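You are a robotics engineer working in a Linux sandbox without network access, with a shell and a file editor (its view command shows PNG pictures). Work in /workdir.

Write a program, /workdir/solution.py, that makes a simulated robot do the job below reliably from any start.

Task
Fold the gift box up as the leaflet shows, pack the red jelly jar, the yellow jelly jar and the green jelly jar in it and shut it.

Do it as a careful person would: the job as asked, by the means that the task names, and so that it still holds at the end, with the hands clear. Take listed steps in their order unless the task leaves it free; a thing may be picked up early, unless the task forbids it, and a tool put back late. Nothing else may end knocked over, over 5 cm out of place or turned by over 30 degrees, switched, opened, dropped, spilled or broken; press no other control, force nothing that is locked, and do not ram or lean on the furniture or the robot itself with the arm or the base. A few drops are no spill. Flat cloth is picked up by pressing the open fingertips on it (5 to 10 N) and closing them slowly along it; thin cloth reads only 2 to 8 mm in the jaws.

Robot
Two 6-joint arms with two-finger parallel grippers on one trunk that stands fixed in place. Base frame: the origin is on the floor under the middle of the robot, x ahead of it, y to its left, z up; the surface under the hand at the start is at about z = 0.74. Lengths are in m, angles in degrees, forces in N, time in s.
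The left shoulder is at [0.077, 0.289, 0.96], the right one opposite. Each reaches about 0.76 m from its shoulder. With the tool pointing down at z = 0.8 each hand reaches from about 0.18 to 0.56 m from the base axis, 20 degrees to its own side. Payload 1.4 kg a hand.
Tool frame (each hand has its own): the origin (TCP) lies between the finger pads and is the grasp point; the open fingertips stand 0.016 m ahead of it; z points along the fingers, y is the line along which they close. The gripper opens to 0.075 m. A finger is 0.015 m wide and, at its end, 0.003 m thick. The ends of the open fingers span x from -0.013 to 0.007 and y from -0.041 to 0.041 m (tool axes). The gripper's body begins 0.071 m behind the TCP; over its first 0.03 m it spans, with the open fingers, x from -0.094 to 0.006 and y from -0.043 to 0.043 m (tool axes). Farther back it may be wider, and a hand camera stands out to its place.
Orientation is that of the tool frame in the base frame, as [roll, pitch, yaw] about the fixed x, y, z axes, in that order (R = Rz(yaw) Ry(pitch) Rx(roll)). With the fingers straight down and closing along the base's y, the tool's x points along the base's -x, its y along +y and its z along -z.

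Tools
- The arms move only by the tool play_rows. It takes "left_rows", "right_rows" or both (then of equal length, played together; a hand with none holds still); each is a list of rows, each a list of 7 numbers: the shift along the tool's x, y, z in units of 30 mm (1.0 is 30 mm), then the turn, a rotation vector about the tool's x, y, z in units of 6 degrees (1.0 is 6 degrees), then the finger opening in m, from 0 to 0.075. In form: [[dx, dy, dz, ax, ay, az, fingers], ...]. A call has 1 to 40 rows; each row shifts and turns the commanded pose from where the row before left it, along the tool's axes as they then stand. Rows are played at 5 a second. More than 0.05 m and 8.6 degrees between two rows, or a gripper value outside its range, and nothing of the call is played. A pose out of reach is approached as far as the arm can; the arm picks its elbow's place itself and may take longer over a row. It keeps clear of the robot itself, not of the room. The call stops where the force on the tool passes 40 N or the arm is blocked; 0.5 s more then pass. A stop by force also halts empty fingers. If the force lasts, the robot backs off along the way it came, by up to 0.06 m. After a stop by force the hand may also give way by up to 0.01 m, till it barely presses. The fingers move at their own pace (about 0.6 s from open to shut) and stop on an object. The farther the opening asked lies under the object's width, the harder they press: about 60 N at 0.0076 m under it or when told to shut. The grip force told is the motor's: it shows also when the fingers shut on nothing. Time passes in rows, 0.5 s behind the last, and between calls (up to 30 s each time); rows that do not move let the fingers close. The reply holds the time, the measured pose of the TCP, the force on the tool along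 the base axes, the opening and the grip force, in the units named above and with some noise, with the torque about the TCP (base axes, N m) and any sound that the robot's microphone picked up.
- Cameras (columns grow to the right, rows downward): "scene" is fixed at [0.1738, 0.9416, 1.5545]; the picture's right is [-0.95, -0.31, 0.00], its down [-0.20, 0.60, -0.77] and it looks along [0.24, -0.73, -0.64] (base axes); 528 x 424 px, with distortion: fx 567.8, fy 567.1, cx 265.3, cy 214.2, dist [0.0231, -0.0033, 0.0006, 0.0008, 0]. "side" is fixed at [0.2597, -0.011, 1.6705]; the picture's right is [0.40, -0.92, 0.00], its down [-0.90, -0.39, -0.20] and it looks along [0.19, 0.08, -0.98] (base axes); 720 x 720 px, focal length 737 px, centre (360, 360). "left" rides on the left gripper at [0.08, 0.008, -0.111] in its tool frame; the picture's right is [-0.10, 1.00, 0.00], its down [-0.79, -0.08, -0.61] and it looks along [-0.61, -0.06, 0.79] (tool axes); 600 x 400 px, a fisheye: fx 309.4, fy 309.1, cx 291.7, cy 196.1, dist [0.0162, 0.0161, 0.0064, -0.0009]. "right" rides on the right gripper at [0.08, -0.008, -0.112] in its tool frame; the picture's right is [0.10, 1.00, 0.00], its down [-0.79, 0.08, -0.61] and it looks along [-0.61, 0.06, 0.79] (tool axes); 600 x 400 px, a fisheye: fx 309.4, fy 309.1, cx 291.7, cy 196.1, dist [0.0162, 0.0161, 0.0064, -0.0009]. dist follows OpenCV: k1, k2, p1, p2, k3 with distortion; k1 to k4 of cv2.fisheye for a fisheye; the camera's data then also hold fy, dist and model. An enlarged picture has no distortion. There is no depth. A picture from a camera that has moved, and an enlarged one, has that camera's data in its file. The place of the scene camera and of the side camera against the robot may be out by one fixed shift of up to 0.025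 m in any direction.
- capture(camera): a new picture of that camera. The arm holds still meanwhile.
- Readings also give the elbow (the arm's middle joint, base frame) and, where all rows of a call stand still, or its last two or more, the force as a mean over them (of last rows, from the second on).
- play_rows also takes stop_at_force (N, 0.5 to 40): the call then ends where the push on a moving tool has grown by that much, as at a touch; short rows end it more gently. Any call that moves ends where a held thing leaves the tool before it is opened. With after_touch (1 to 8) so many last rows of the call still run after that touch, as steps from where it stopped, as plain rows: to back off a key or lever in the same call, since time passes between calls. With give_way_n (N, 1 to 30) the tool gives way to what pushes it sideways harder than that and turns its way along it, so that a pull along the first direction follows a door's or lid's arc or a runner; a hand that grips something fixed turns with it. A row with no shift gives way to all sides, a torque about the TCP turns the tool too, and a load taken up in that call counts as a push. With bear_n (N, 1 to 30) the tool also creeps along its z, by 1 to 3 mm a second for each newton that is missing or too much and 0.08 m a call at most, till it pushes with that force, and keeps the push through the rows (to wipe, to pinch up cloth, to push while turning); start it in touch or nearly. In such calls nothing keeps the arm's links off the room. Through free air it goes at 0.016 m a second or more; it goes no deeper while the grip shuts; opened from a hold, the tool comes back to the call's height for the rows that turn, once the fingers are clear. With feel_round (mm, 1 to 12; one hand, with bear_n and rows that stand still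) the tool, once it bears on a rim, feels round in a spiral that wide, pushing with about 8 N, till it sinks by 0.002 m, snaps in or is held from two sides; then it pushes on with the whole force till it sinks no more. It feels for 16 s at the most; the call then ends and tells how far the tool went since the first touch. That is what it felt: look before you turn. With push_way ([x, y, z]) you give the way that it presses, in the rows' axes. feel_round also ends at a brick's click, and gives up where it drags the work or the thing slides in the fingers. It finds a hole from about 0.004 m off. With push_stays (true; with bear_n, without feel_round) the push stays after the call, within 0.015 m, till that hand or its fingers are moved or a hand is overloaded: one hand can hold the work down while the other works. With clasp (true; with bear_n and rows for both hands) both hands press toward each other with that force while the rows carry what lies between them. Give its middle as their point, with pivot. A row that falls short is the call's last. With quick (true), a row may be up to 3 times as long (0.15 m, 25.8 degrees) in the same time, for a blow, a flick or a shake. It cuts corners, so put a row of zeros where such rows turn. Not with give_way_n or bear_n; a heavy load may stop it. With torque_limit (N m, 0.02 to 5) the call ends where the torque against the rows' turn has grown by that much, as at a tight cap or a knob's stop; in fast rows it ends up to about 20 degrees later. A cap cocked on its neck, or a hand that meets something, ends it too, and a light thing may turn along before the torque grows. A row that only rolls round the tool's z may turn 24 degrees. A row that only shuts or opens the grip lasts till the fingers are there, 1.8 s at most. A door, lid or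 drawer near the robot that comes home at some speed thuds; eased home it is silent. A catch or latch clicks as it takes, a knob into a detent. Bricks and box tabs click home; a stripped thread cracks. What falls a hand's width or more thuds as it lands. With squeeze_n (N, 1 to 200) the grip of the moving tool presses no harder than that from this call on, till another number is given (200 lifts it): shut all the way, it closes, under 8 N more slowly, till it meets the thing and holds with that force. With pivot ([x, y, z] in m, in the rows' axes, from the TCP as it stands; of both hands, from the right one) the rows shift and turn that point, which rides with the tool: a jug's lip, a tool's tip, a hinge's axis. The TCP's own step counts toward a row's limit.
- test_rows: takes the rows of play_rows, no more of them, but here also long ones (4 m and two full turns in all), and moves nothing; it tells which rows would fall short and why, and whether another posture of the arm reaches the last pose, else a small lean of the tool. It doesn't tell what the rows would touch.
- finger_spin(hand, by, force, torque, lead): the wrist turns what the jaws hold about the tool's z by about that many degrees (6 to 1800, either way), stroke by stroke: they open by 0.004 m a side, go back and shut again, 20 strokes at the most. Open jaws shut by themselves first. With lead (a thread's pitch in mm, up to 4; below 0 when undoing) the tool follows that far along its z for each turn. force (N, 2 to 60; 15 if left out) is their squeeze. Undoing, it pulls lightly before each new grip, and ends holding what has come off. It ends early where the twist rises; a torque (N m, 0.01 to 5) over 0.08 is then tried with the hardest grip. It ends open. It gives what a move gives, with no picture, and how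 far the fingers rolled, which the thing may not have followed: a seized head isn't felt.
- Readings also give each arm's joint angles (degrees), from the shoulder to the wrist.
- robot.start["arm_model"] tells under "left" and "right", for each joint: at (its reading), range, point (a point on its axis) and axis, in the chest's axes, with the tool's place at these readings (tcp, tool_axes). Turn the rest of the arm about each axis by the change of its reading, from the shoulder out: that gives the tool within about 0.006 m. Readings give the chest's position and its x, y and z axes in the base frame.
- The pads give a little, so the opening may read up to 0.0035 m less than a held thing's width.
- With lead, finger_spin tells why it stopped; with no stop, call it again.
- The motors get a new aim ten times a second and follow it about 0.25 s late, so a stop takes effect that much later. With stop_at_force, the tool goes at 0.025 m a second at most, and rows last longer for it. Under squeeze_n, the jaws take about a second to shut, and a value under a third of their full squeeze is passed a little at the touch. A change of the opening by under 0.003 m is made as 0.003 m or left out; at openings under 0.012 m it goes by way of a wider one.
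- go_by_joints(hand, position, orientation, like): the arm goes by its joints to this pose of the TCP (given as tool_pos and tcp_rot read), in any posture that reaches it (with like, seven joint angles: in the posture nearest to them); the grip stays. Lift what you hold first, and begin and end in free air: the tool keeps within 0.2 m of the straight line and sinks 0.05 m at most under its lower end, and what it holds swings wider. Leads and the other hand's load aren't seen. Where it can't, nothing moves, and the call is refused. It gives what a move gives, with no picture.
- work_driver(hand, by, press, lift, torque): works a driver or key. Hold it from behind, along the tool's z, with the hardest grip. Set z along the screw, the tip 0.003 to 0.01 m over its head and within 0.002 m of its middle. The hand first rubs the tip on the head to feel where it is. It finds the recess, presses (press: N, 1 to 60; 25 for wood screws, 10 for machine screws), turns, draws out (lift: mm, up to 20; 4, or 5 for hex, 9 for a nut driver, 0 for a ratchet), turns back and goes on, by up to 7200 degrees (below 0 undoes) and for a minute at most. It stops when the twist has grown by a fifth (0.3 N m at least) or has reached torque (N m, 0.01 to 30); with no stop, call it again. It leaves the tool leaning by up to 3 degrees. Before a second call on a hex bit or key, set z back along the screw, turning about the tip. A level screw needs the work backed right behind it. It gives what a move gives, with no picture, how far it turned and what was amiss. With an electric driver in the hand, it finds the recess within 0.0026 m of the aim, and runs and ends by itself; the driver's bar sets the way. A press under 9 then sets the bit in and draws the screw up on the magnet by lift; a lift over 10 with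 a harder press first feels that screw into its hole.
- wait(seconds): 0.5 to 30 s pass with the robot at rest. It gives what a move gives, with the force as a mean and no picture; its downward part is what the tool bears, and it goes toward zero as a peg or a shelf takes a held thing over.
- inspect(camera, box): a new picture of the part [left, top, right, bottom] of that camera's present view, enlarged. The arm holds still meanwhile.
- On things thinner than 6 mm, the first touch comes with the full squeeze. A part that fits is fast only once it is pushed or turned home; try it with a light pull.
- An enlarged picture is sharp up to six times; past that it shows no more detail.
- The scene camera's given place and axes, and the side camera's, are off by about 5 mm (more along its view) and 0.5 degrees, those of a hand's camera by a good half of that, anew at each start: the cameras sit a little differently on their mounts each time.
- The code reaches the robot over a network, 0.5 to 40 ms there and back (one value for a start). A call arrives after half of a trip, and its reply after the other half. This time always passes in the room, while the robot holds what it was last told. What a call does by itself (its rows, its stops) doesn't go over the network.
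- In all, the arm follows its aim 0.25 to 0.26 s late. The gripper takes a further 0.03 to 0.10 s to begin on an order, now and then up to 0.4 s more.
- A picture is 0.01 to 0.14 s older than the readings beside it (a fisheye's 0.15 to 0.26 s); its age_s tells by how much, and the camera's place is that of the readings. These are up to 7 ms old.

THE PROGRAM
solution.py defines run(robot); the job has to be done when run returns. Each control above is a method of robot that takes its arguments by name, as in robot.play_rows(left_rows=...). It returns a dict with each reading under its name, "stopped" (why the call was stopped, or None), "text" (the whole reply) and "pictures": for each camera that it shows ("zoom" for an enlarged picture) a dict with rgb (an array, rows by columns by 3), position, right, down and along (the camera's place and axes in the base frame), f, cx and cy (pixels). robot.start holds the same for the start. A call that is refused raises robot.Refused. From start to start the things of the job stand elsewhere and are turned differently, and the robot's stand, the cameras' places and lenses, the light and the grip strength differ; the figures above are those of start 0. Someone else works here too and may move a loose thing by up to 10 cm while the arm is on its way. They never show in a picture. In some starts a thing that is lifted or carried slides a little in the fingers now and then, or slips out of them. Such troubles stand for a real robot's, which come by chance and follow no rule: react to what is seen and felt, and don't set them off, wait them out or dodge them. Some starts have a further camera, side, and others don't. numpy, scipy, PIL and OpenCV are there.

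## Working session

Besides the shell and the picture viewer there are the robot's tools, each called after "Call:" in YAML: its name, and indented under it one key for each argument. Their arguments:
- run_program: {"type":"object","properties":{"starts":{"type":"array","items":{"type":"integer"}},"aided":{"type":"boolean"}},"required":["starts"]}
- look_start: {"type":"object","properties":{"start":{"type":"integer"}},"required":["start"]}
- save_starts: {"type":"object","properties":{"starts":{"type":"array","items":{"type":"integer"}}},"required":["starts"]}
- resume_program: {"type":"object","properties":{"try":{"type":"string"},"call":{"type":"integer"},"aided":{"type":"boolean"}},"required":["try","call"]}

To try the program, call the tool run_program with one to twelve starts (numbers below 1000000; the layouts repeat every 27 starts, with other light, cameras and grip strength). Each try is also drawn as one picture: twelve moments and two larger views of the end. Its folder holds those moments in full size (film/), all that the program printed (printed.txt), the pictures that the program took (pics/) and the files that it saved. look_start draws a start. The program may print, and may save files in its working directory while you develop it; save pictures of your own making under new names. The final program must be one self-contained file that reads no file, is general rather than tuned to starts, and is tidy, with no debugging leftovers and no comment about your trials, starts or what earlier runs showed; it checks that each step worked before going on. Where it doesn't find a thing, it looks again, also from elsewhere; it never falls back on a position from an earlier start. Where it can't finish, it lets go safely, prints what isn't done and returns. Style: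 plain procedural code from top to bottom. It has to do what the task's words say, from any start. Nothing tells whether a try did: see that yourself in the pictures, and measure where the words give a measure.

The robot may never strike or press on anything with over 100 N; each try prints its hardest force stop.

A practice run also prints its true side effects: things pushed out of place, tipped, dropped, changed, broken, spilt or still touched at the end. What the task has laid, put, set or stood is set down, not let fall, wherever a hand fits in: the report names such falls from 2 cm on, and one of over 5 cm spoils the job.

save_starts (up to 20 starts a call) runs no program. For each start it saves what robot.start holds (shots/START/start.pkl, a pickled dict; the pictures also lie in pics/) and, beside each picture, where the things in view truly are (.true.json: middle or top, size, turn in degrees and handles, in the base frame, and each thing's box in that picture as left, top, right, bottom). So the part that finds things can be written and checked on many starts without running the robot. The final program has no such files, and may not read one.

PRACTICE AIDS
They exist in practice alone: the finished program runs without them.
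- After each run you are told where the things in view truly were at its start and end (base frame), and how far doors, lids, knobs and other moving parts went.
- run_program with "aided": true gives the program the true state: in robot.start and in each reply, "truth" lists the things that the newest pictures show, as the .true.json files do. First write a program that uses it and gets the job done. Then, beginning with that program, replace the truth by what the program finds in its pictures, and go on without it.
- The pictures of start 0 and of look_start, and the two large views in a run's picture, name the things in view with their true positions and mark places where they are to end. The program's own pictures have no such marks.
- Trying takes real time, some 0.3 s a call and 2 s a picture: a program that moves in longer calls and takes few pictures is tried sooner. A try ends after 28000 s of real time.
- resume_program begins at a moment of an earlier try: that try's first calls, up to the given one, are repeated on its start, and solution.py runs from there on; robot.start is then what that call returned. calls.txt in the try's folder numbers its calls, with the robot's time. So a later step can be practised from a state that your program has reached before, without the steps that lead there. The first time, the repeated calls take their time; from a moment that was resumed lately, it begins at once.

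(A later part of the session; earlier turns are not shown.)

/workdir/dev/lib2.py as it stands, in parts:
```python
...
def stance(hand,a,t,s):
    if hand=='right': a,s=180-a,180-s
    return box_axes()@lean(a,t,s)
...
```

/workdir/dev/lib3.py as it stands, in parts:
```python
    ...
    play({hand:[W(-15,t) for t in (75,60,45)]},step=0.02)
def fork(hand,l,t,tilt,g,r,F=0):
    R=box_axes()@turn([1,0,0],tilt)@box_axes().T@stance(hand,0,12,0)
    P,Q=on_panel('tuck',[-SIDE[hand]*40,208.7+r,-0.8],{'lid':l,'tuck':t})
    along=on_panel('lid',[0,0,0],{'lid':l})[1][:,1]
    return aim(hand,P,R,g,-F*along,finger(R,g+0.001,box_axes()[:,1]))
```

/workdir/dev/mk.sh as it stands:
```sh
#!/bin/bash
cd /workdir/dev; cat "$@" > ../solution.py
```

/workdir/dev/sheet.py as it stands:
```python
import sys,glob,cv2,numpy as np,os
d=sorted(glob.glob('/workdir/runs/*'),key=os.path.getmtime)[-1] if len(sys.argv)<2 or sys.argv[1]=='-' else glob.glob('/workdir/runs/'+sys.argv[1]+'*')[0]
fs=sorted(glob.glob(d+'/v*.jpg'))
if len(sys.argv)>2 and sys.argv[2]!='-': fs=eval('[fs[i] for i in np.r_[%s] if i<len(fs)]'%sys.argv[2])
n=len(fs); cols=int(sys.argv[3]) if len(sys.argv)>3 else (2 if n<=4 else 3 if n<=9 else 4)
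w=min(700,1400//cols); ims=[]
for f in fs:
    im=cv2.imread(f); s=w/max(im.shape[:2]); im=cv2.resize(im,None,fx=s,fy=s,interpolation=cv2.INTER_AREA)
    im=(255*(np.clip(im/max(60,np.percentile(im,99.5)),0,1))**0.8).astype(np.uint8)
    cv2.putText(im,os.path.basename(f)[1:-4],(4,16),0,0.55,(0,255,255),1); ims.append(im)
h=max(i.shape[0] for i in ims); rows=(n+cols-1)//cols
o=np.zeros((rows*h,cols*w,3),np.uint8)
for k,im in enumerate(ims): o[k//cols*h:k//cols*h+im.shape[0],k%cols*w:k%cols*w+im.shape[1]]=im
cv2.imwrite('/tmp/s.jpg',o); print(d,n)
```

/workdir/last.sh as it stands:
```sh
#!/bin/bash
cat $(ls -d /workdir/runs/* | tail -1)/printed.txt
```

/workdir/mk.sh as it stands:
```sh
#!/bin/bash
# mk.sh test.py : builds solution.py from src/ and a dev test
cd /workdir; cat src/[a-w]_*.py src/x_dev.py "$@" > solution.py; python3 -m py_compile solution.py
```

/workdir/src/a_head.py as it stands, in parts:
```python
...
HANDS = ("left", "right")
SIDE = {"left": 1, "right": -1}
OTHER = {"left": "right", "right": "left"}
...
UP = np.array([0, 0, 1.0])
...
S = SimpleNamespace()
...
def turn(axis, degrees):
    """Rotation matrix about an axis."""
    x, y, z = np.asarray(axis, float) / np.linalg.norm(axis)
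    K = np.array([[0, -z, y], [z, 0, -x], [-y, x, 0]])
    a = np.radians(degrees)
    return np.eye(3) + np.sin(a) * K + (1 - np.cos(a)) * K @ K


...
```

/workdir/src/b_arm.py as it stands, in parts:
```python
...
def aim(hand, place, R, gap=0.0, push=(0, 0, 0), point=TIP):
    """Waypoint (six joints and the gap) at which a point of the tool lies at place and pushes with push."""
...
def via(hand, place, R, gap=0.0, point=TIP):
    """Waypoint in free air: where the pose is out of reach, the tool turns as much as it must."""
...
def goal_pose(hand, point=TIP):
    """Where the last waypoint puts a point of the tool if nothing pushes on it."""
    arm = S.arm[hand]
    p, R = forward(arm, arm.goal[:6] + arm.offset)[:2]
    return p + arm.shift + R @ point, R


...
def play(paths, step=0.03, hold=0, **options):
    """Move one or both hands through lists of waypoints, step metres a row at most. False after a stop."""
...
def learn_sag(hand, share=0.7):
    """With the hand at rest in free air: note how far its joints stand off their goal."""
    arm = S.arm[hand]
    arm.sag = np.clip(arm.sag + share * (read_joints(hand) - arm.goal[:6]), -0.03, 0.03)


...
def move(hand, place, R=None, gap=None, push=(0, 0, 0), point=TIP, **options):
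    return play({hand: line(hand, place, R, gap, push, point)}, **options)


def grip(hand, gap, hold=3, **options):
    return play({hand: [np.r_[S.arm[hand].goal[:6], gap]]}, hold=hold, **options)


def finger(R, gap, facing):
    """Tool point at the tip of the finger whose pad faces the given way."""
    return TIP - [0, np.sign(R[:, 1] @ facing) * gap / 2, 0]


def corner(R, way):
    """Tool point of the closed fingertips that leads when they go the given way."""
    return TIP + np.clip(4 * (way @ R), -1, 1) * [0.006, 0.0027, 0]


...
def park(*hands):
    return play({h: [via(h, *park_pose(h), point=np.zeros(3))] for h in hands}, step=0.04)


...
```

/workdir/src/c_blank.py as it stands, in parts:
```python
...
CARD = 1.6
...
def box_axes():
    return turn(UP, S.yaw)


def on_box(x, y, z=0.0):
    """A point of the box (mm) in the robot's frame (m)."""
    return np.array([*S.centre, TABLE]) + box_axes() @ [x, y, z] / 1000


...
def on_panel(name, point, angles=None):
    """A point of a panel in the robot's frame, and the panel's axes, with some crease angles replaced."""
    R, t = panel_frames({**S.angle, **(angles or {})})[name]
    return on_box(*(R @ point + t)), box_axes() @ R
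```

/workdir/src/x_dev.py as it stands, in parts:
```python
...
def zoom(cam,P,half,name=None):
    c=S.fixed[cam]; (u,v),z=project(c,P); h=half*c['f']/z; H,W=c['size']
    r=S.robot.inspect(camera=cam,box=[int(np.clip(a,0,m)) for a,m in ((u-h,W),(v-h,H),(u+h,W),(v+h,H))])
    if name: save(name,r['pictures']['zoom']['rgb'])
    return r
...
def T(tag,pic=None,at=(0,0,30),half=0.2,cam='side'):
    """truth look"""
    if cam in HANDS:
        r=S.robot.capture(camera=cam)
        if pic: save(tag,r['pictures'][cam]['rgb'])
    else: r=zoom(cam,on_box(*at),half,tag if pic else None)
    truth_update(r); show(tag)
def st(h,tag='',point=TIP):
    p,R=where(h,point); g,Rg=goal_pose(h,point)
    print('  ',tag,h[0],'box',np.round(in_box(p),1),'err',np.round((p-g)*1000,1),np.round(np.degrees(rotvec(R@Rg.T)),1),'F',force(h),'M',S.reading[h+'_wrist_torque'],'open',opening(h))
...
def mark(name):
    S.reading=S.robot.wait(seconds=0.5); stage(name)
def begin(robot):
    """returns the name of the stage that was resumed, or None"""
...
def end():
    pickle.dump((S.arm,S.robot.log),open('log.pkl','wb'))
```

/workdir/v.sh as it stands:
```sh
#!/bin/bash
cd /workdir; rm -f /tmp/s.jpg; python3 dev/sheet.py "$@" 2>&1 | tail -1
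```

Call:
resume_program:
  try: "048_start19"
  call: 343
  aided: true

```text
start 19: the program ran to its end; ended at 533 s after 78 calls; force stops 0; side effects: none; picture: runs/050_start19/film.png
truly, at the start (base frame, m): gift box middle [0.478, 0.036, 0.741], turned -84.0 degrees; red jelly jar middle [0.467, -0.251, 0.761], turned 82.0 degrees; gift box inside top [0.482, 0.036, 0.742], turned -84.0 degrees; yellow jelly jar middle [0.615, -0.329, 0.761], turned 88.0 degrees; green jelly jar middle [0.62, -0.232, 0.761], turned -156.0 degrees; gift box front wall middle [0.399, 0.027, 0.741], turned to 0.0 degrees (shut 90.0, open 0.0); gift box left front ear middle [0.389, 0.138, 0.741], turned to -0.0 degrees (shut 90.0, open 0.0); gift box right inner wall middle [0.497, -0.145, 0.741], turned to -0.0 degrees (shut 90.0, open 0.0); gift box right front ear middle [0.411, -0.083, 0.741], turned to -0.0 degrees (shut 90.0, open 0.0); gift box right wall top middle [0.493, -0.115, 0.741], turned to -0.0 degrees (shut 90.0, open 0.0); gift box right outer wall middle [0.49, -0.084, 0.741], turned to -0.0 degrees (shut 90.0, open 0.0); gift box left outer wall middle [0.466, 0.155, 0.741], turned to -0.0 degrees (shut 90.0, open 0.0); gift box left wall top middle [0.462, 0.186, 0.741], turned to -0.0 degrees (shut 90.0, open 0.0); gift box left inner wall middle [0.459, 0.216, 0.741], turned to -0.0 degrees (shut 90.0, open 0.0); gift box right back ear middle [0.567, -0.066, 0.741], turned to 0.0 degrees (shut 90.0, open 0.0); gift box back wall middle [0.558, 0.044, 0.741], turned to -0.0 degrees (shut 90.0, open 0.0)
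truly, at the end (base frame, m): gift box middle [0.421, 0.038, 0.741], turned -91.0 degrees; red jelly jar middle [0.418, 0.087, 0.763], turned 164.0 degrees; gift box inside top [0.425, 0.038, 0.742], turned -91.0 degrees; yellow jelly jar middle [0.416, -0.005, 0.763], turned 180.0 degrees; green jelly jar middle [0.416, 0.042, 0.763], turned -74.0 degrees; gift box right lid wing middle [0.461, -0.048, 0.853], turned to 83.5 degrees (shut 90.0, open 0.0); gift box left lid wing middle [0.465, 0.121, 0.853], turned to 86.0 degrees (shut 90.0, open 0.0); gift box tuck flap middle [0.482, 0.037, 0.919], turned to 40.6 degrees (shut 90.0, open 0.0); gift box right wall top middle [0.419, -0.05, 0.799], turned to 92.9 degrees (shut 90.0, open 0.0); gift box left wall top middle [0.424, 0.127, 0.799], turned to 86.4 degrees (shut 90.0, open 0.0); gift box lid middle [0.484, 0.037, 0.848], turned to -11.8 degrees (shut 90.0, open 0.0); gift box left outer wall middle [0.424, 0.129, 0.77], turned to 89.5 degrees (shut 90.0, open 0.0); gift box left inner wall middle [0.423, 0.124, 0.771], turned to 92.8 degrees (shut 90.0, open 0.0); gift box right back ear middle [0.448, -0.051, 0.769], turned to 89.4 degrees (shut 90.0, open 0.0); gift box right outer wall middle [0.419, -0.053, 0.77], turned to 89.5 degrees (shut 90.0, open 0.0); gift box right inner wall middle [0.419, -0.048, 0.77], turned to 86.4 degrees (shut 90.0, open 0.0)
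truly, parts that move: gift box front wall turns from 90 (shut) to 0 (open) degrees: 0 at the start, 0 to 89.5 on the way, 89.5 at the end; gift box left front ear turns from 90 (shut) to 0 (open) degrees: -0 at the start, -0 to 89.4 on the way, 89.4 at the end; gift box right inner wall turns from 90 (shut) to 0 (open) degrees: -0 at the start, -0 to 86.4 on the way, 86.4 at the end; gift box right front ear turns from 90 (shut) to 0 (open) degrees: -0 at the start, -0 to 89.4 on the way, 89.4 at the end; gift box right wall top turns from 90 (shut) to 0 (open) degrees: -0 at the start, -0 to 93.1 on the way, 92.9 at the end; gift box right outer wall turns from 90 (shut) to 0 (open) degrees: -0 at the start, -0 to 89.5 on the way, 89.5 at the end; gift box left outer wall turns from 90 (shut) to 0 (open) degrees: -0 at the start, -0 to 89.5 on the way, 89.5 at the end; gift box left wall top turns from 90 (shut) to 0 (open) degrees: -0 at the start, -0 to 86.6 on the way, 86.4 at the end
resumed 048_start19_tray 415_271_392_997_268_-395_994 415_271_392_997_268_-395_993
   jar r box [285.2  55.3  29.5] err [-0.4 -0.8 -1.5] [-0.1 -0.1 -0.3] F [-1.5 -0.5  2. ] M [0.01, 0.01, 0.03] open 0.0405
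   down r box [-45.9  -2.   34.7] err [-0.1 -1.1  3.2] [-0.2  0.  -0.1] F [ 0.  -1.8  5.1] M [0.06, 0.03, 0.01] open 0.0405
>> packed  | c [419.3  35. ] yaw -91.5 
   jar r box [263.7 207.7  30.6] err [-0.1 -2.1 -0.4] [ 0.2 -0.2 -0.2] F [-0.2 -0.8  1.6] M [-0.04, 0.01, 0.05] open 0.0405
   down r box [ 0.9 -2.2 33.5] err [-0.2 -0.9  2. ] [-0.  -0.1 -0.2] F [-1.  -1.7  4.5] M [0.05, 0.03, 0.03] open 0.0405
>> packed  | c [419.3  35. ] yaw -91.5 
   jar r box [359.9 206.2  29.3] err [ 0.8 -1.2 -1.7] [ 0.1  0.1 -0. ] F [-0.5  0.4  1. ] M [0.05, 0.04, 0.03] open 0.0405
   down r box [48.3 -1.2 32.4] err [ 0.8 -1.4  0.9] [-0.2 -0.1  0.1] F [-2.  -1.6  3. ] M [-0.03, 0.05, 0.02] open 0.0405
>> packed  | c [419.3  35. ] yaw -91.5 
[array([-48.9,  -3.6,  23. ]), array([43.2, -4.1, 23. ]), array([-3.9, -4.4, 23. ])]
== STAGE packed try 050_start19 call 382 clock 486.1
   tuck l box [-54.   85.9 180.8] err [ 1.1 -1.   1.1] [-0.4 -0.2 -0. ] F [-0.9  0.3  0.5] M [-0.06, -0.01, 0.03] open 0.0014
>> tuck held tuck=12 | c [419.4  35.1] yaw -91.6 
>> at lid=-19 tuck=13 wing+=-13 | c [417.8  38.8] yaw -91.1 
>> 90 top-=86 lid=-20 tuck=16 wing+=92 | c [416.9  39.6] yaw -91.4 
   top r box [ 41.9  60.7 116.8] err [-0.5  3.6  4.5] [ 0.6 -0.   0.5] F [-2.7 -0.9  1. ] M [0.0, 0.04, -0.01] open 0.0
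>> top wing+=166 | c [417.   39.5] yaw -91.4 
>> done tuck=15 wing+=84 | c [417.   38.8] yaw -91.9 
>> tuck free lid=-16 | c [417.1  38.7] yaw -91.8 
   tuck r box [ 53.5  83.8 179.4] err [ 0.5  1.4 -0.4] [-0.2  0.   0. ] F [ 0.1 -0.6 -0.8] M [0.08, -0.02, 0.1] open 0.0014
>> tuck held tuck=14 | c [417.   38.7] yaw -91.9 
>> at wing-=-11 lid=-18 tuck=15 | c [415.4  36.3] yaw -92.3 
>> 90 wing-=91 lid=-19 tuck=18 | c [415.1  35.6] yaw -92.4 
   top l box [-44.1  59.2 112.1] err [-0.6 -1.4 -0.7] [-0.1  0.7  0. ] F [-0.9  0.6 -0.8] M [0.02, 0.04, 0.01] open 0.0
>> top wing-=170 | c [415.1  35.9] yaw -92.4 
>> done wing-=86 lid=-18 tuck=16 | c [415.6  37.1] yaw -92.2 
   bent r box [ 51.8  52.8 160.2] err [-1.   3.3 -0.7] [0.1 0.  0.5] F [-0.8 -0.6  0.7] M [-0.01, 0.08, 0.06] open 0.0014
>> bent lid=-12 tuck=89 | c [417.   38.1] yaw -91.2 
>> tuck free tuck=41 | c [421.1  38.5] yaw -91.4 
>> flaps  | c [421.1  38.5] yaw -91.4 
== STAGE flaps try 050_start19 call 421 clock 533.3
```

```bash
cd /workdir; ./last.sh | head -16 | cut -c1-200; ./v.sh
```

```text
resumed 048_start19_tray 415_271_392_997_268_-395_994 415_271_392_997_268_-395_993
   jar r box [285.2  55.3  29.5] err [-0.4 -0.8 -1.5] [-0.1 -0.1 -0.3] F [-1.5 -0.5  2. ] M [0.01, 0.01, 0.03] open 0.0405
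   down r box [-45.9  -2.   34.7] err [-0.1 -1.1  3.2] [-0.2  0.  -0.1] F [ 0.  -1.8  5.1] M [0.06, 0.03, 0.01] open 0.0405
>> packed  | c [419.3  35. ] yaw -91.5 
   jar r box [263.7 207.7  30.6] err [-0.1 -2.1 -0.4] [ 0.2 -0.2 -0.2] F [-0.2 -0.8  1.6] M [-0.04, 0.01, 0.05] open 0.0405
   down r box [ 0.9 -2.2 33.5] err [-0.2 -0.9  2. ] [-0.  -0.1 -0.2] F [-1.  -1.7  4.5] M [0.05, 0.03, 0.03] open 0.0405
>> packed  | c [419.3  35. ] yaw -91.5 
   jar r box [359.9 206.2  29.3] err [ 0.8 -1.2 -1.7] [ 0.1  0.1 -0. ] F [-0.5  0.4  1. ] M [0.05, 0.04, 0.03] open 0.0405
   down r box [48.3 -1.2 32.4] err [ 0.8 -1.4  0.9] [-0.2 -0.1  0.1] F [-2.  -1.6  3. ] M [-0.03, 0.05, 0.02] open 0.0405
>> packed  | c [419.3  35. ] yaw -91.5 
[array([-48.9,  -3.6,  23. ]), array([43.2, -4.1, 23. ]), array([-3.9, -4.4, 23. ])]
== STAGE packed try 050_start19 call 382 clock 486.1
   tuck l box [-54.   85.9 180.8] err [ 1.1 -1.   1.1] [-0.4 -0.2 -0. ] F [-0.9  0.3  0.5] M [-0.06, -0.01, 0.03] open 0.0014
>> tuck held tuck=12 | c [419.4  35.1] yaw -91.6 
>> at lid=-19 tuck=13 wing+=-13 | c [417.8  38.8] yaw -91.1 
>> 90 top-=86 lid=-20 tuck=16 wing+=92 | c [416.9  39.6] yaw -91.4 
/workdir/runs/050_start19 4
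```

View /tmp/s.jpg

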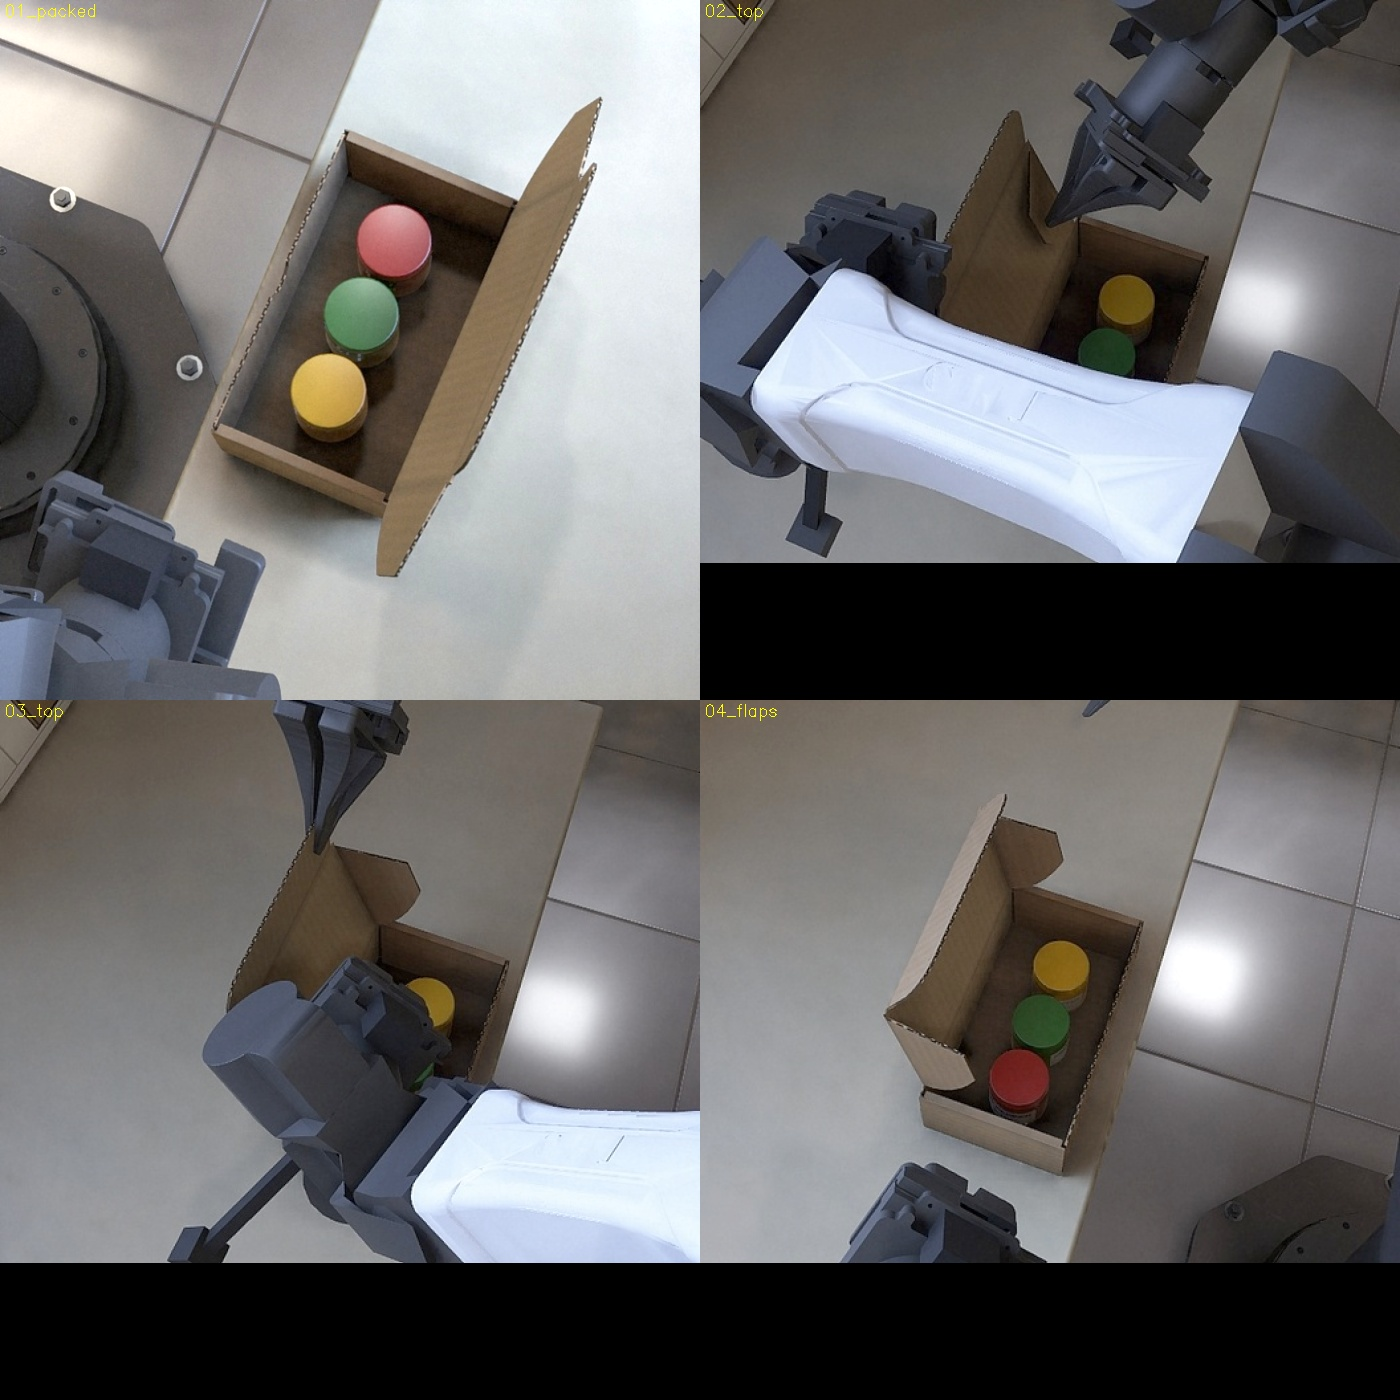

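```bash
cd /workdir; cat >> dev/lib3.py <<'EOF'
def shut(hand):
    r=34; l0,t0=S.angle['lid'],S.angle['tuck']; o=OTHER[hand]; e=-SIDE[o]
    F=lambda *a:fork(hand,*a)
    R=box_axes()@turn([1,0,0],18)@box_axes().T@stance(hand,0,20,0); pt=finger(R,0.071,box_axes()[:,1])
    P,Q=on_panel('tuck',[-SIDE[hand]*40,208.7+r,-0.8])
    play({hand:[via(hand,P+0.045*UP-0.09*e*box_axes()[:,0],R,0.07,pt),via(hand,P+0.035*UP,R,0.07,pt),via(hand,P+0.01*UP,R,0.07,pt)]},squeeze_n=200); learn_sag(hand); T('over')
    play({hand:[F(l0,t0,18,0.07,r,0,20),F(l0+12,t0+5,16,0.07,r,1,16),F(14,56,14,0.07,r,2)]},step=0.008); T('14,56',1,(0,0,100),0.17,'scene')
    play({hand:[F(18,66,13,0.07,r,3),F(22,78,12,0.07,r,3.5)]},step=0.008); T('22,78')
    play({hand:[F(26,90,11,0.065,r,4),F(30,102,10,0.055,r,4.5),F(33,113,9,0.048,r,4.5)]},step=0.008); st(hand,'bent'); T('33,113',1,(0,0,100),0.17,'scene')
    play({hand:[F(35,114,10,0.043,r,4),F(37,114,11,0.038,r,2)]},step=0.004,hold=2); st(hand,'pinch'); T('pinch')
    play({hand:[F(l,114,l-33,0.038,r,0) for l in (46,54,60,66)]},step=0.008); st(hand,'in'); T('in',1,(0,0,70),0.17,'scene')
    mark('in')
def press_shut(hand):
    o=OTHER[hand]; e=-SIDE[o]; R=stance(o,20,35,0)
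    def W(l,off=0,F=0):
        P,Q=on_panel('lid',[e*45,190,-CARD/2-off],{'lid':l}); return aim(o,P,R,0,F*Q[:,2],corner(R,Q[:,2]))
    l=S.angle['lid']
    play({o:[via(o,on_box(e*150,-30,160),R),W(l,30),W(l,5)]}); learn_sag(o); play({o:[W(l+1,0,1.5)]},step=0.005); T('held')
    p,Ra=goal_pose(hand); grip(hand,0.06,hold=3); T('open'); move(hand,p-0.06*Ra[:,2]); play({hand:[via(hand,on_box(-e*170,-40,170),Ra)]}); T('left')
    play({o:[W(a,0,3) for a in (75,82,88)]},step=0.005); st(o,'88'); T('88')
    play({o:[W(91,0,8)]},step=0.005,hold=2); st(o,'90'); T('90')
    play({o:[W(90),W(90,50)]},step=0.01); park(*HANDS); T('shut',1,(0,0,50),0.15,'scene')
    S.robot.wait(seconds=10); T('later',1,(0,0,50),0.15,'side')
EOF
python3 - <<'EOF'
s=open('/workdir/dev/lib3.py').read()
s=s.replace("def fork(hand,l,t,tilt,g,r,F=0):","def fork(hand,l,t,tilt,g,r,F=0,side=12):").replace("stance(hand,0,12,0)","stance(hand,0,side,0)")
open('/workdir/dev/lib3.py','w').write(s)
EOF
cat > dev/t9.py <<'EOF'
def run(robot):
    at=begin(robot)
    if at=='flaps':
        park('left'); shut('right'); at='in'
    if at=='in':
        press_shut('right')
    end()
EOF
./mk.sh dev/lib2.py dev/lib3.py dev/t9.py
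```

```text
(no output)
```

Call:
resume_program:
  try: "050_start19"
  call: 421
  aided: true

```text
start 19: the program ran to its end; ended at 585 s after 31 calls; force stops 0; side effects: gift lid is still touched; gift flap is still touched; picture: runs/051_start19/film.png
truly, at the start (base frame, m): gift box middle [0.478, 0.036, 0.741], turned -84.0 degrees; red jelly jar middle [0.467, -0.251, 0.761], turned 82.0 degrees; gift box inside top [0.482, 0.036, 0.742], turned -84.0 degrees; yellow jelly jar middle [0.615, -0.329, 0.761], turned 88.0 degrees; green jelly jar middle [0.62, -0.232, 0.761], turned -156.0 degrees; gift box front wall middle [0.399, 0.027, 0.741], turned to 0.0 degrees (shut 90.0, open 0.0); gift box left front ear middle [0.389, 0.138, 0.741], turned to -0.0 degrees (shut 90.0, open 0.0); gift box right inner wall middle [0.497, -0.145, 0.741], turned to -0.0 degrees (shut 90.0, open 0.0); gift box right front ear middle [0.411, -0.083, 0.741], turned to -0.0 degrees (shut 90.0, open 0.0); gift box right wall top middle [0.493, -0.115, 0.741], turned to -0.0 degrees (shut 90.0, open 0.0); gift box right outer wall middle [0.49, -0.084, 0.741], turned to -0.0 degrees (shut 90.0, open 0.0); gift box left outer wall middle [0.466, 0.155, 0.741], turned to -0.0 degrees (shut 90.0, open 0.0); gift box left wall top middle [0.462, 0.186, 0.741], turned to -0.0 degrees (shut 90.0, open 0.0); gift box left inner wall middle [0.459, 0.216, 0.741], turned to -0.0 degrees (shut 90.0, open 0.0); gift box right back ear middle [0.567, -0.066, 0.741], turned to 0.0 degrees (shut 90.0, open 0.0); gift box back wall middle [0.558, 0.044, 0.741], turned to -0.0 degrees (shut 90.0, open 0.0)
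truly, at the end (base frame, m): gift box middle [0.28, -0.431, 0.801], turned 179.0 degrees; red jelly jar middle [0.342, -0.396, 0.779], turned 137.0 degrees; gift box inside top [0.281, -0.432, 0.805], turned 179.0 degrees; yellow jelly jar middle [0.26, -0.395, 0.796], turned 168.0 degrees; green jelly jar middle [0.301, -0.395, 0.787], turned -102.0 degrees; gift box tuck flap middle [0.318, -0.398, 0.985], turned to 73.7 degrees (shut 90.0, open 0.0); gift box right lid wing middle [0.223, -0.398, 0.947], turned to 83.6 degrees (shut 90.0, open 0.0); gift box lid middle [0.306, -0.421, 0.928], turned to -49.4 degrees (shut 90.0, open 0.0); gift box back wall middle [0.292, -0.441, 0.86], turned to 85.0 degrees (shut 90.0, open 0.0); gift box left lid wing middle [0.389, -0.401, 0.913], turned to 85.9 degrees (shut 90.0, open 0.0); gift box right back ear middle [0.202, -0.425, 0.86], turned to 89.4 degrees (shut 90.0, open 0.0); gift box right wall top middle [0.201, -0.383, 0.853], turned to 95.6 degrees (shut 90.0, open 0.0); gift box right inner wall middle [0.2, -0.406, 0.836], turned to 83.6 degrees (shut 90.0, open 0.0); gift box right outer wall middle [0.195, -0.406, 0.837], turned to 89.5 degrees (shut 90.0, open 0.0); gift box left back ear middle [0.376, -0.428, 0.825], turned to 89.4 degrees (shut 90.0, open 0.0); gift box left wall top middle [0.375, -0.386, 0.818], turned to 86.4 degrees (shut 90.0, open 0.0)
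truly, parts that move: gift box front wall turns from 90 (shut) to 0 (open) degrees: 0 at the start, 0 to 89.6 on the way, 89.6 at the end; gift box left front ear turns from 90 (shut) to 0 (open) degrees: -0 at the start, -0 to -0 on the way, -0 at the end; gift box right inner wall turns from 90 (shut) to 0 (open) degrees: -0 at the start, -0 to 86.4 on the way, 83.6 at the end; gift box right front ear turns from 90 (shut) to 0 (open) degrees: -0 at the start, -0 to 89.4 on the way, 89.4 at the end; gift box right wall top turns from 90 (shut) to 0 (open) degrees: -0 at the start, -0 to 97 on the way, 95.6 at the end; gift box right outer wall turns from 90 (shut) to 0 (open) degrees: -0 at the start, -0 to 89.6 on the way, 89.5 at the end; gift box left outer wall turns from 90 (shut) to 0 (open) degrees: -0 at the start, -0 to 89.5 on the way, 89.5 at the end; gift box left wall top turns from 90 (shut) to 0 (open) degrees: -0 at the start, -0 to 86.6 on the way, 86.4 at the end
resumed 050_start19_flaps 533_443_256_925_456_-119_953 533_443_256_925_456_-119_953
>> over  | c [421.2  38.5] yaw -91.4 
>> 14,56 back=91 lid=14 tuck=59 | c [421.3  38.5] yaw -91.5 
>> 22,78 lid=25 tuck=80 | c [421.2  38.4] yaw -91.4 
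   bent r box [ 39.    4.2 114.8] err [-3.2  0.7 -1.3] [-0.   0.6  0.1] F [-0.9 -0.2  1.5] M [-0.06, 0.06, 0.03] open 0.0483
>> 33,113 tuck=118 | c [421.4  38.4] yaw -91.4 
   pinch r box [ 38.1   2.7 111.3] err [ 7.7  1.5 -0.1] [ 0.1 -1.6 -0.2] F [ 1.2  0.7 -0.3] M [0.01, -0.01, 0.0] open 0.0373
>> pinch lid=27 tuck=129 | c [420.1  38.1] yaw -92.0 
   in r box [ 34.9 -11.   89.6] err [15.1  4.6 15.7] [ 0.8 -5.  -0.5] F [0.6 0.4 3.2] M [0.02, -0.09, -0.02] open 0.0373
>> in top+=97 wing-=88 inner+=84 lid=46 tuck=135 wing+=88 | c [416.5  39.1] yaw -93.5 
== STAGE in try 051_start19 call 435 clock 551.4
   ! 436 ['left hand out of reach, approached as far as the arm can: row 20 (row 20: the arm would meet the other arm; short by 0.018 m and 0.0 degrees)']
   ! 437 ['left hand out of reach, approached as far as the arm can: row 1 (row 1: the arm would meet the other arm; short by 0.004 m and 0.0 degrees)']
>> held lid=54 tuck=131 | c [416.5  38.9] yaw -93.5 
>> open lid=47 tuck=95 | c [416.4  39. ] yaw -93.6 
>> left back=86 top+=96 wing-=86 lid=-27 tuck=103 wing+=84 | c [325.9 -86.8] yaw -87.5 tilt 31
   ! 444 ['left hand out of reach, approached as far as the arm can: row 39 (row 39: the arm would meet the other arm; short by 0.006 m and 0.0 degrees)']
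   88 l box [-62.2 -10.6  80. ] err [0. 0. 0.] [0. 0. 0.] F [4.  7.9 4.4] M [-0.48, 0.17, 0.15] open 0.0
>> 88 wing-=97 lid=-53 tuck=112 | c [ 279.8 -142.5] yaw -89.3 tilt 43
   ! 446 ['left hand out of reach, approached as far as the arm can: row 1 (row 1: the arm would meet the other arm; short by 0.004 m and 0.0 degrees)']
   90 l box [-117.    34.    79.9] err [0. 0. 0.] [0. 0. 0.] F [3.7 8.2 4. ] M [-0.49, 0.13, 0.12] open 0.0
>> 90  | c [ 279.6 -142.5] yaw -89.5 tilt 43
   ! 448 ['left hand out of reach, approached as far as the arm can: row 1 (row 1: the arm would meet the other arm; short by 0.009 m and 1.0 degrees)']
>> shut wing-=86 lid=-50 tuck=74 | c [ 285.  -390.5] yaw 189.3 tilt 54
>> later  | c [ 284.6 -388.1] yaw 191.0 tilt 53
```

```bash
cd /workdir; ./v.sh
```

```text
/workdir/runs/051_start19 5
```

View /tmp/s.jpg

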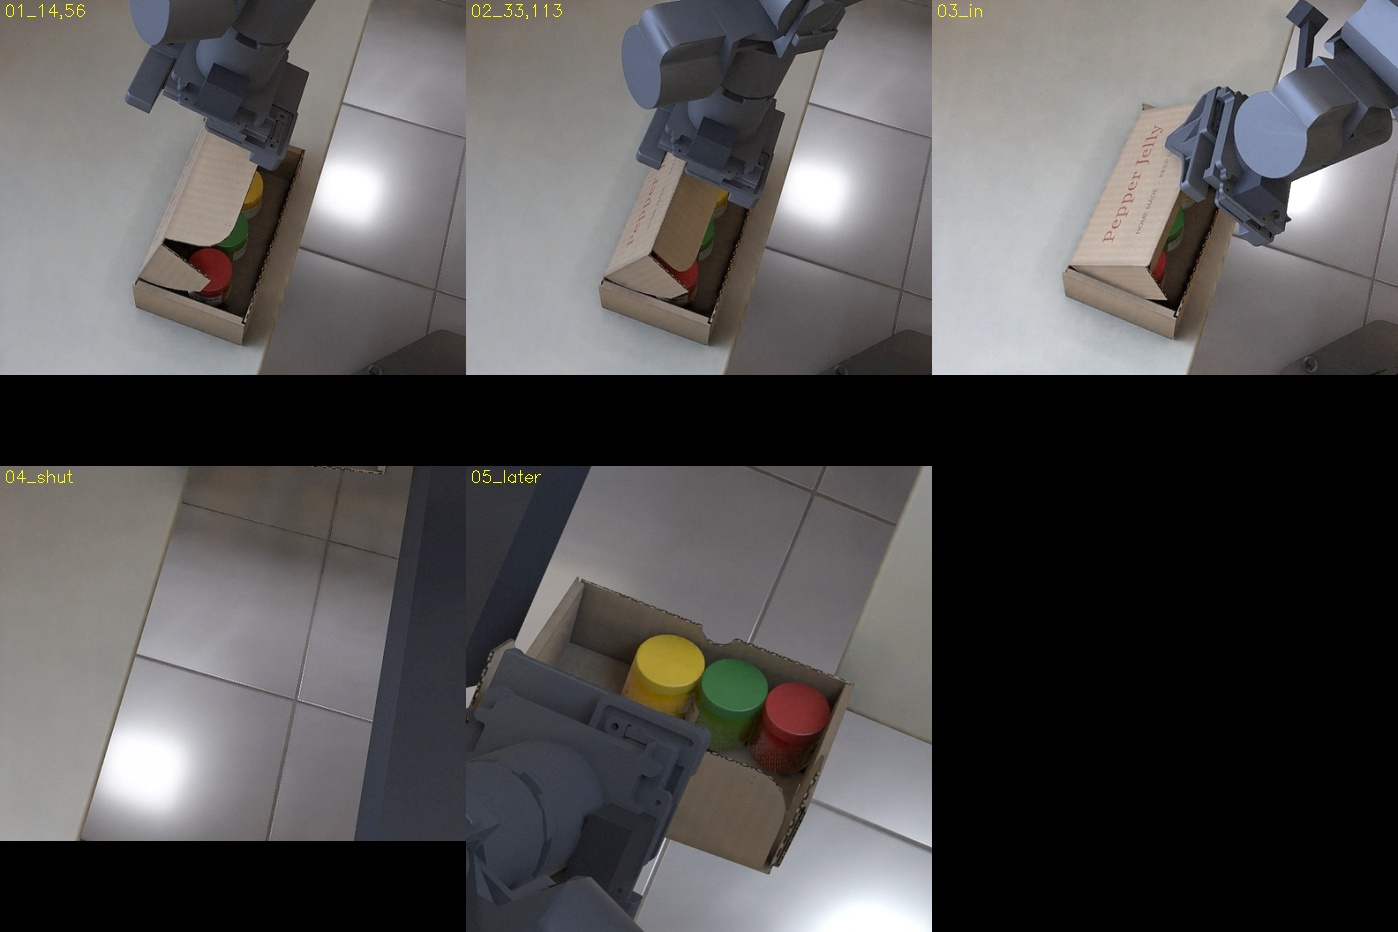

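```bash
cd /workdir; cat > dev/t9.py <<'EOF'
def run(robot):
    at=begin(robot)
    print({k:round(v,1) for k,v in S.angle.items()})
    zoom('scene',on_box(-85,10,60),0.06,'L'); zoom('scene',on_box(85,10,60),0.06,'R')
    zoom('side',on_box(-85,10,60),0.06,'L'); zoom('side',on_box(85,10,60),0.06,'R')
    R=stance('left',0,10,0); play({'left':[via('left',on_box(-130,15,110),R,0.075)]},hold=2); T('wrist',1,cam='left')
    T('wrist',1,cam='right')
EOF
./mk.sh dev/lib2.py dev/lib3.py dev/t9.py
```

```text
(no output)
```

Call:
resume_program:
  try: "051_start19"
  call: 435
  aided: true

```text
start 19: the program ran to its end; ended at 555 s after 7 calls; force stops 0; side effects: gift lid is still touched; gift flap is still touched; picture: runs/052_start19/film.png
truly, at the start (base frame, m): gift box middle [0.478, 0.036, 0.741], turned -84.0 degrees; red jelly jar middle [0.467, -0.251, 0.761], turned 82.0 degrees; gift box inside top [0.482, 0.036, 0.742], turned -84.0 degrees; yellow jelly jar middle [0.615, -0.329, 0.761], turned 88.0 degrees; green jelly jar middle [0.62, -0.232, 0.761], turned -156.0 degrees; gift box front wall middle [0.399, 0.027, 0.741], turned to 0.0 degrees (shut 90.0, open 0.0); gift box left front ear middle [0.389, 0.138, 0.741], turned to -0.0 degrees (shut 90.0, open 0.0); gift box right inner wall middle [0.497, -0.145, 0.741], turned to -0.0 degrees (shut 90.0, open 0.0); gift box right front ear middle [0.411, -0.083, 0.741], turned to -0.0 degrees (shut 90.0, open 0.0); gift box right wall top middle [0.493, -0.115, 0.741], turned to -0.0 degrees (shut 90.0, open 0.0); gift box right outer wall middle [0.49, -0.084, 0.741], turned to -0.0 degrees (shut 90.0, open 0.0); gift box left outer wall middle [0.466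, 0.155, 0.741], turned to -0.0 degrees (shut 90.0, open 0.0); gift box left wall top middle [0.462, 0.186, 0.741], turned to -0.0 degrees (shut 90.0, open 0.0); gift box left inner wall middle [0.459, 0.216, 0.741], turned to -0.0 degrees (shut 90.0, open 0.0); gift box right back ear middle [0.567, -0.066, 0.741], turned to 0.0 degrees (shut 90.0, open 0.0); gift box back wall middle [0.558, 0.044, 0.741], turned to -0.0 degrees (shut 90.0, open 0.0)
truly, at the end (base frame, m): gift box middle [0.416, 0.039, 0.741], turned -94.0 degrees; red jelly jar middle [0.414, 0.088, 0.763], turned 161.0 degrees; gift box inside top [0.42, 0.039, 0.742], turned -94.0 degrees; yellow jelly jar middle [0.41, -0.004, 0.763], turned 177.0 degrees; green jelly jar middle [0.412, 0.043, 0.763], turned -76.0 degrees; gift box tuck flap middle [0.387, 0.041, 0.83], turned to 130.7 degrees (shut 90.0, open 0.0); gift box lid middle [0.425, 0.039, 0.827], turned to 54.2 degrees (shut 90.0, open 0.0); gift box right lid wing middle [0.407, -0.044, 0.81], turned to 87.8 degrees (shut 90.0, open 0.0); gift box right wall top middle [0.411, -0.049, 0.799], turned to 96.9 degrees (shut 90.0, open 0.0); gift box left lid wing middle [0.417, 0.122, 0.81], turned to 88.1 degrees (shut 90.0, open 0.0); gift box left wall top middle [0.422, 0.128, 0.799], turned to 86.4 degrees (shut 90.0, open 0.0); gift box right front ear middle [0.382, -0.048, 0.768], turned to 89.5 degrees (shut 90.0, open 0.0); gift box front wall middle [0.365, 0.042, 0.77], turned to 89.6 degrees (shut 90.0, open 0.0); gift box right inner wall middle [0.411, -0.047, 0.77], turned to 83.5 degrees (shut 90.0, open 0.0); gift box right outer wall middle [0.411, -0.052, 0.77], turned to 89.6 degrees (shut 90.0, open 0.0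); gift box right back ear middle [0.439, -0.051, 0.768], turned to 89.5 degrees (shut 90.0, open 0.0)
truly, parts that move: gift box front wall turns from 90 (shut) to 0 (open) degrees: 0 at the start, 0 to 89.6 on the way, 89.6 at the end; gift box left front ear turns from 90 (shut) to 0 (open) degrees: -0 at the start, -0 to 89.4 on the way, 89.4 at the end; gift box right inner wall turns from 90 (shut) to 0 (open) degrees: -0 at the start, -0 to 86.4 on the way, 83.5 at the end; gift box right front ear turns from 90 (shut) to 0 (open) degrees: -0 at the start, -0 to 89.5 on the way, 89.5 at the end; gift box right wall top turns from 90 (shut) to 0 (open) degrees: -0 at the start, -0 to 97 on the way, 96.9 at the end; gift box right outer wall turns from 90 (shut) to 0 (open) degrees: -0 at the start, -0 to 89.6 on the way, 89.6 at the end; gift box left outer wall turns from 90 (shut) to 0 (open) degrees: -0 at the start, -0 to 89.5 on the way, 89.5 at the end; gift box left wall top turns from 90 (shut) to 0 (open) degrees: -0 at the start, -0 to 86.4 on the way, 86.4 at the end
resumed 051_start19_in 551_269_392_994_396_-8_831 551_269_393_994_396_-8_831
{'front': 89.6, 'back': 91.3, 'outer-': 89.5, 'front ear-': 89.4, 'outer+': 89.6, 'front ear+': 89.4, 'top-': 86.4, 'back ear-': 89.4, 'back ear+': 89.4, 'top+': 97.0, 'inner-': 92.9, 'wing-': 87.9, 'inner+': 83.5, 'lid': 45.8, 'tuck': 135.2, 'wing+': 87.8}
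>> wrist lid=54 tuck=131 | c [416.4  39. ] yaw -93.5 
>> wrist  | c [416.4  39. ] yaw -93.5
```

```bash
cd /workdir; ./v.sh
```

```text
/workdir/runs/052_start19 6
```

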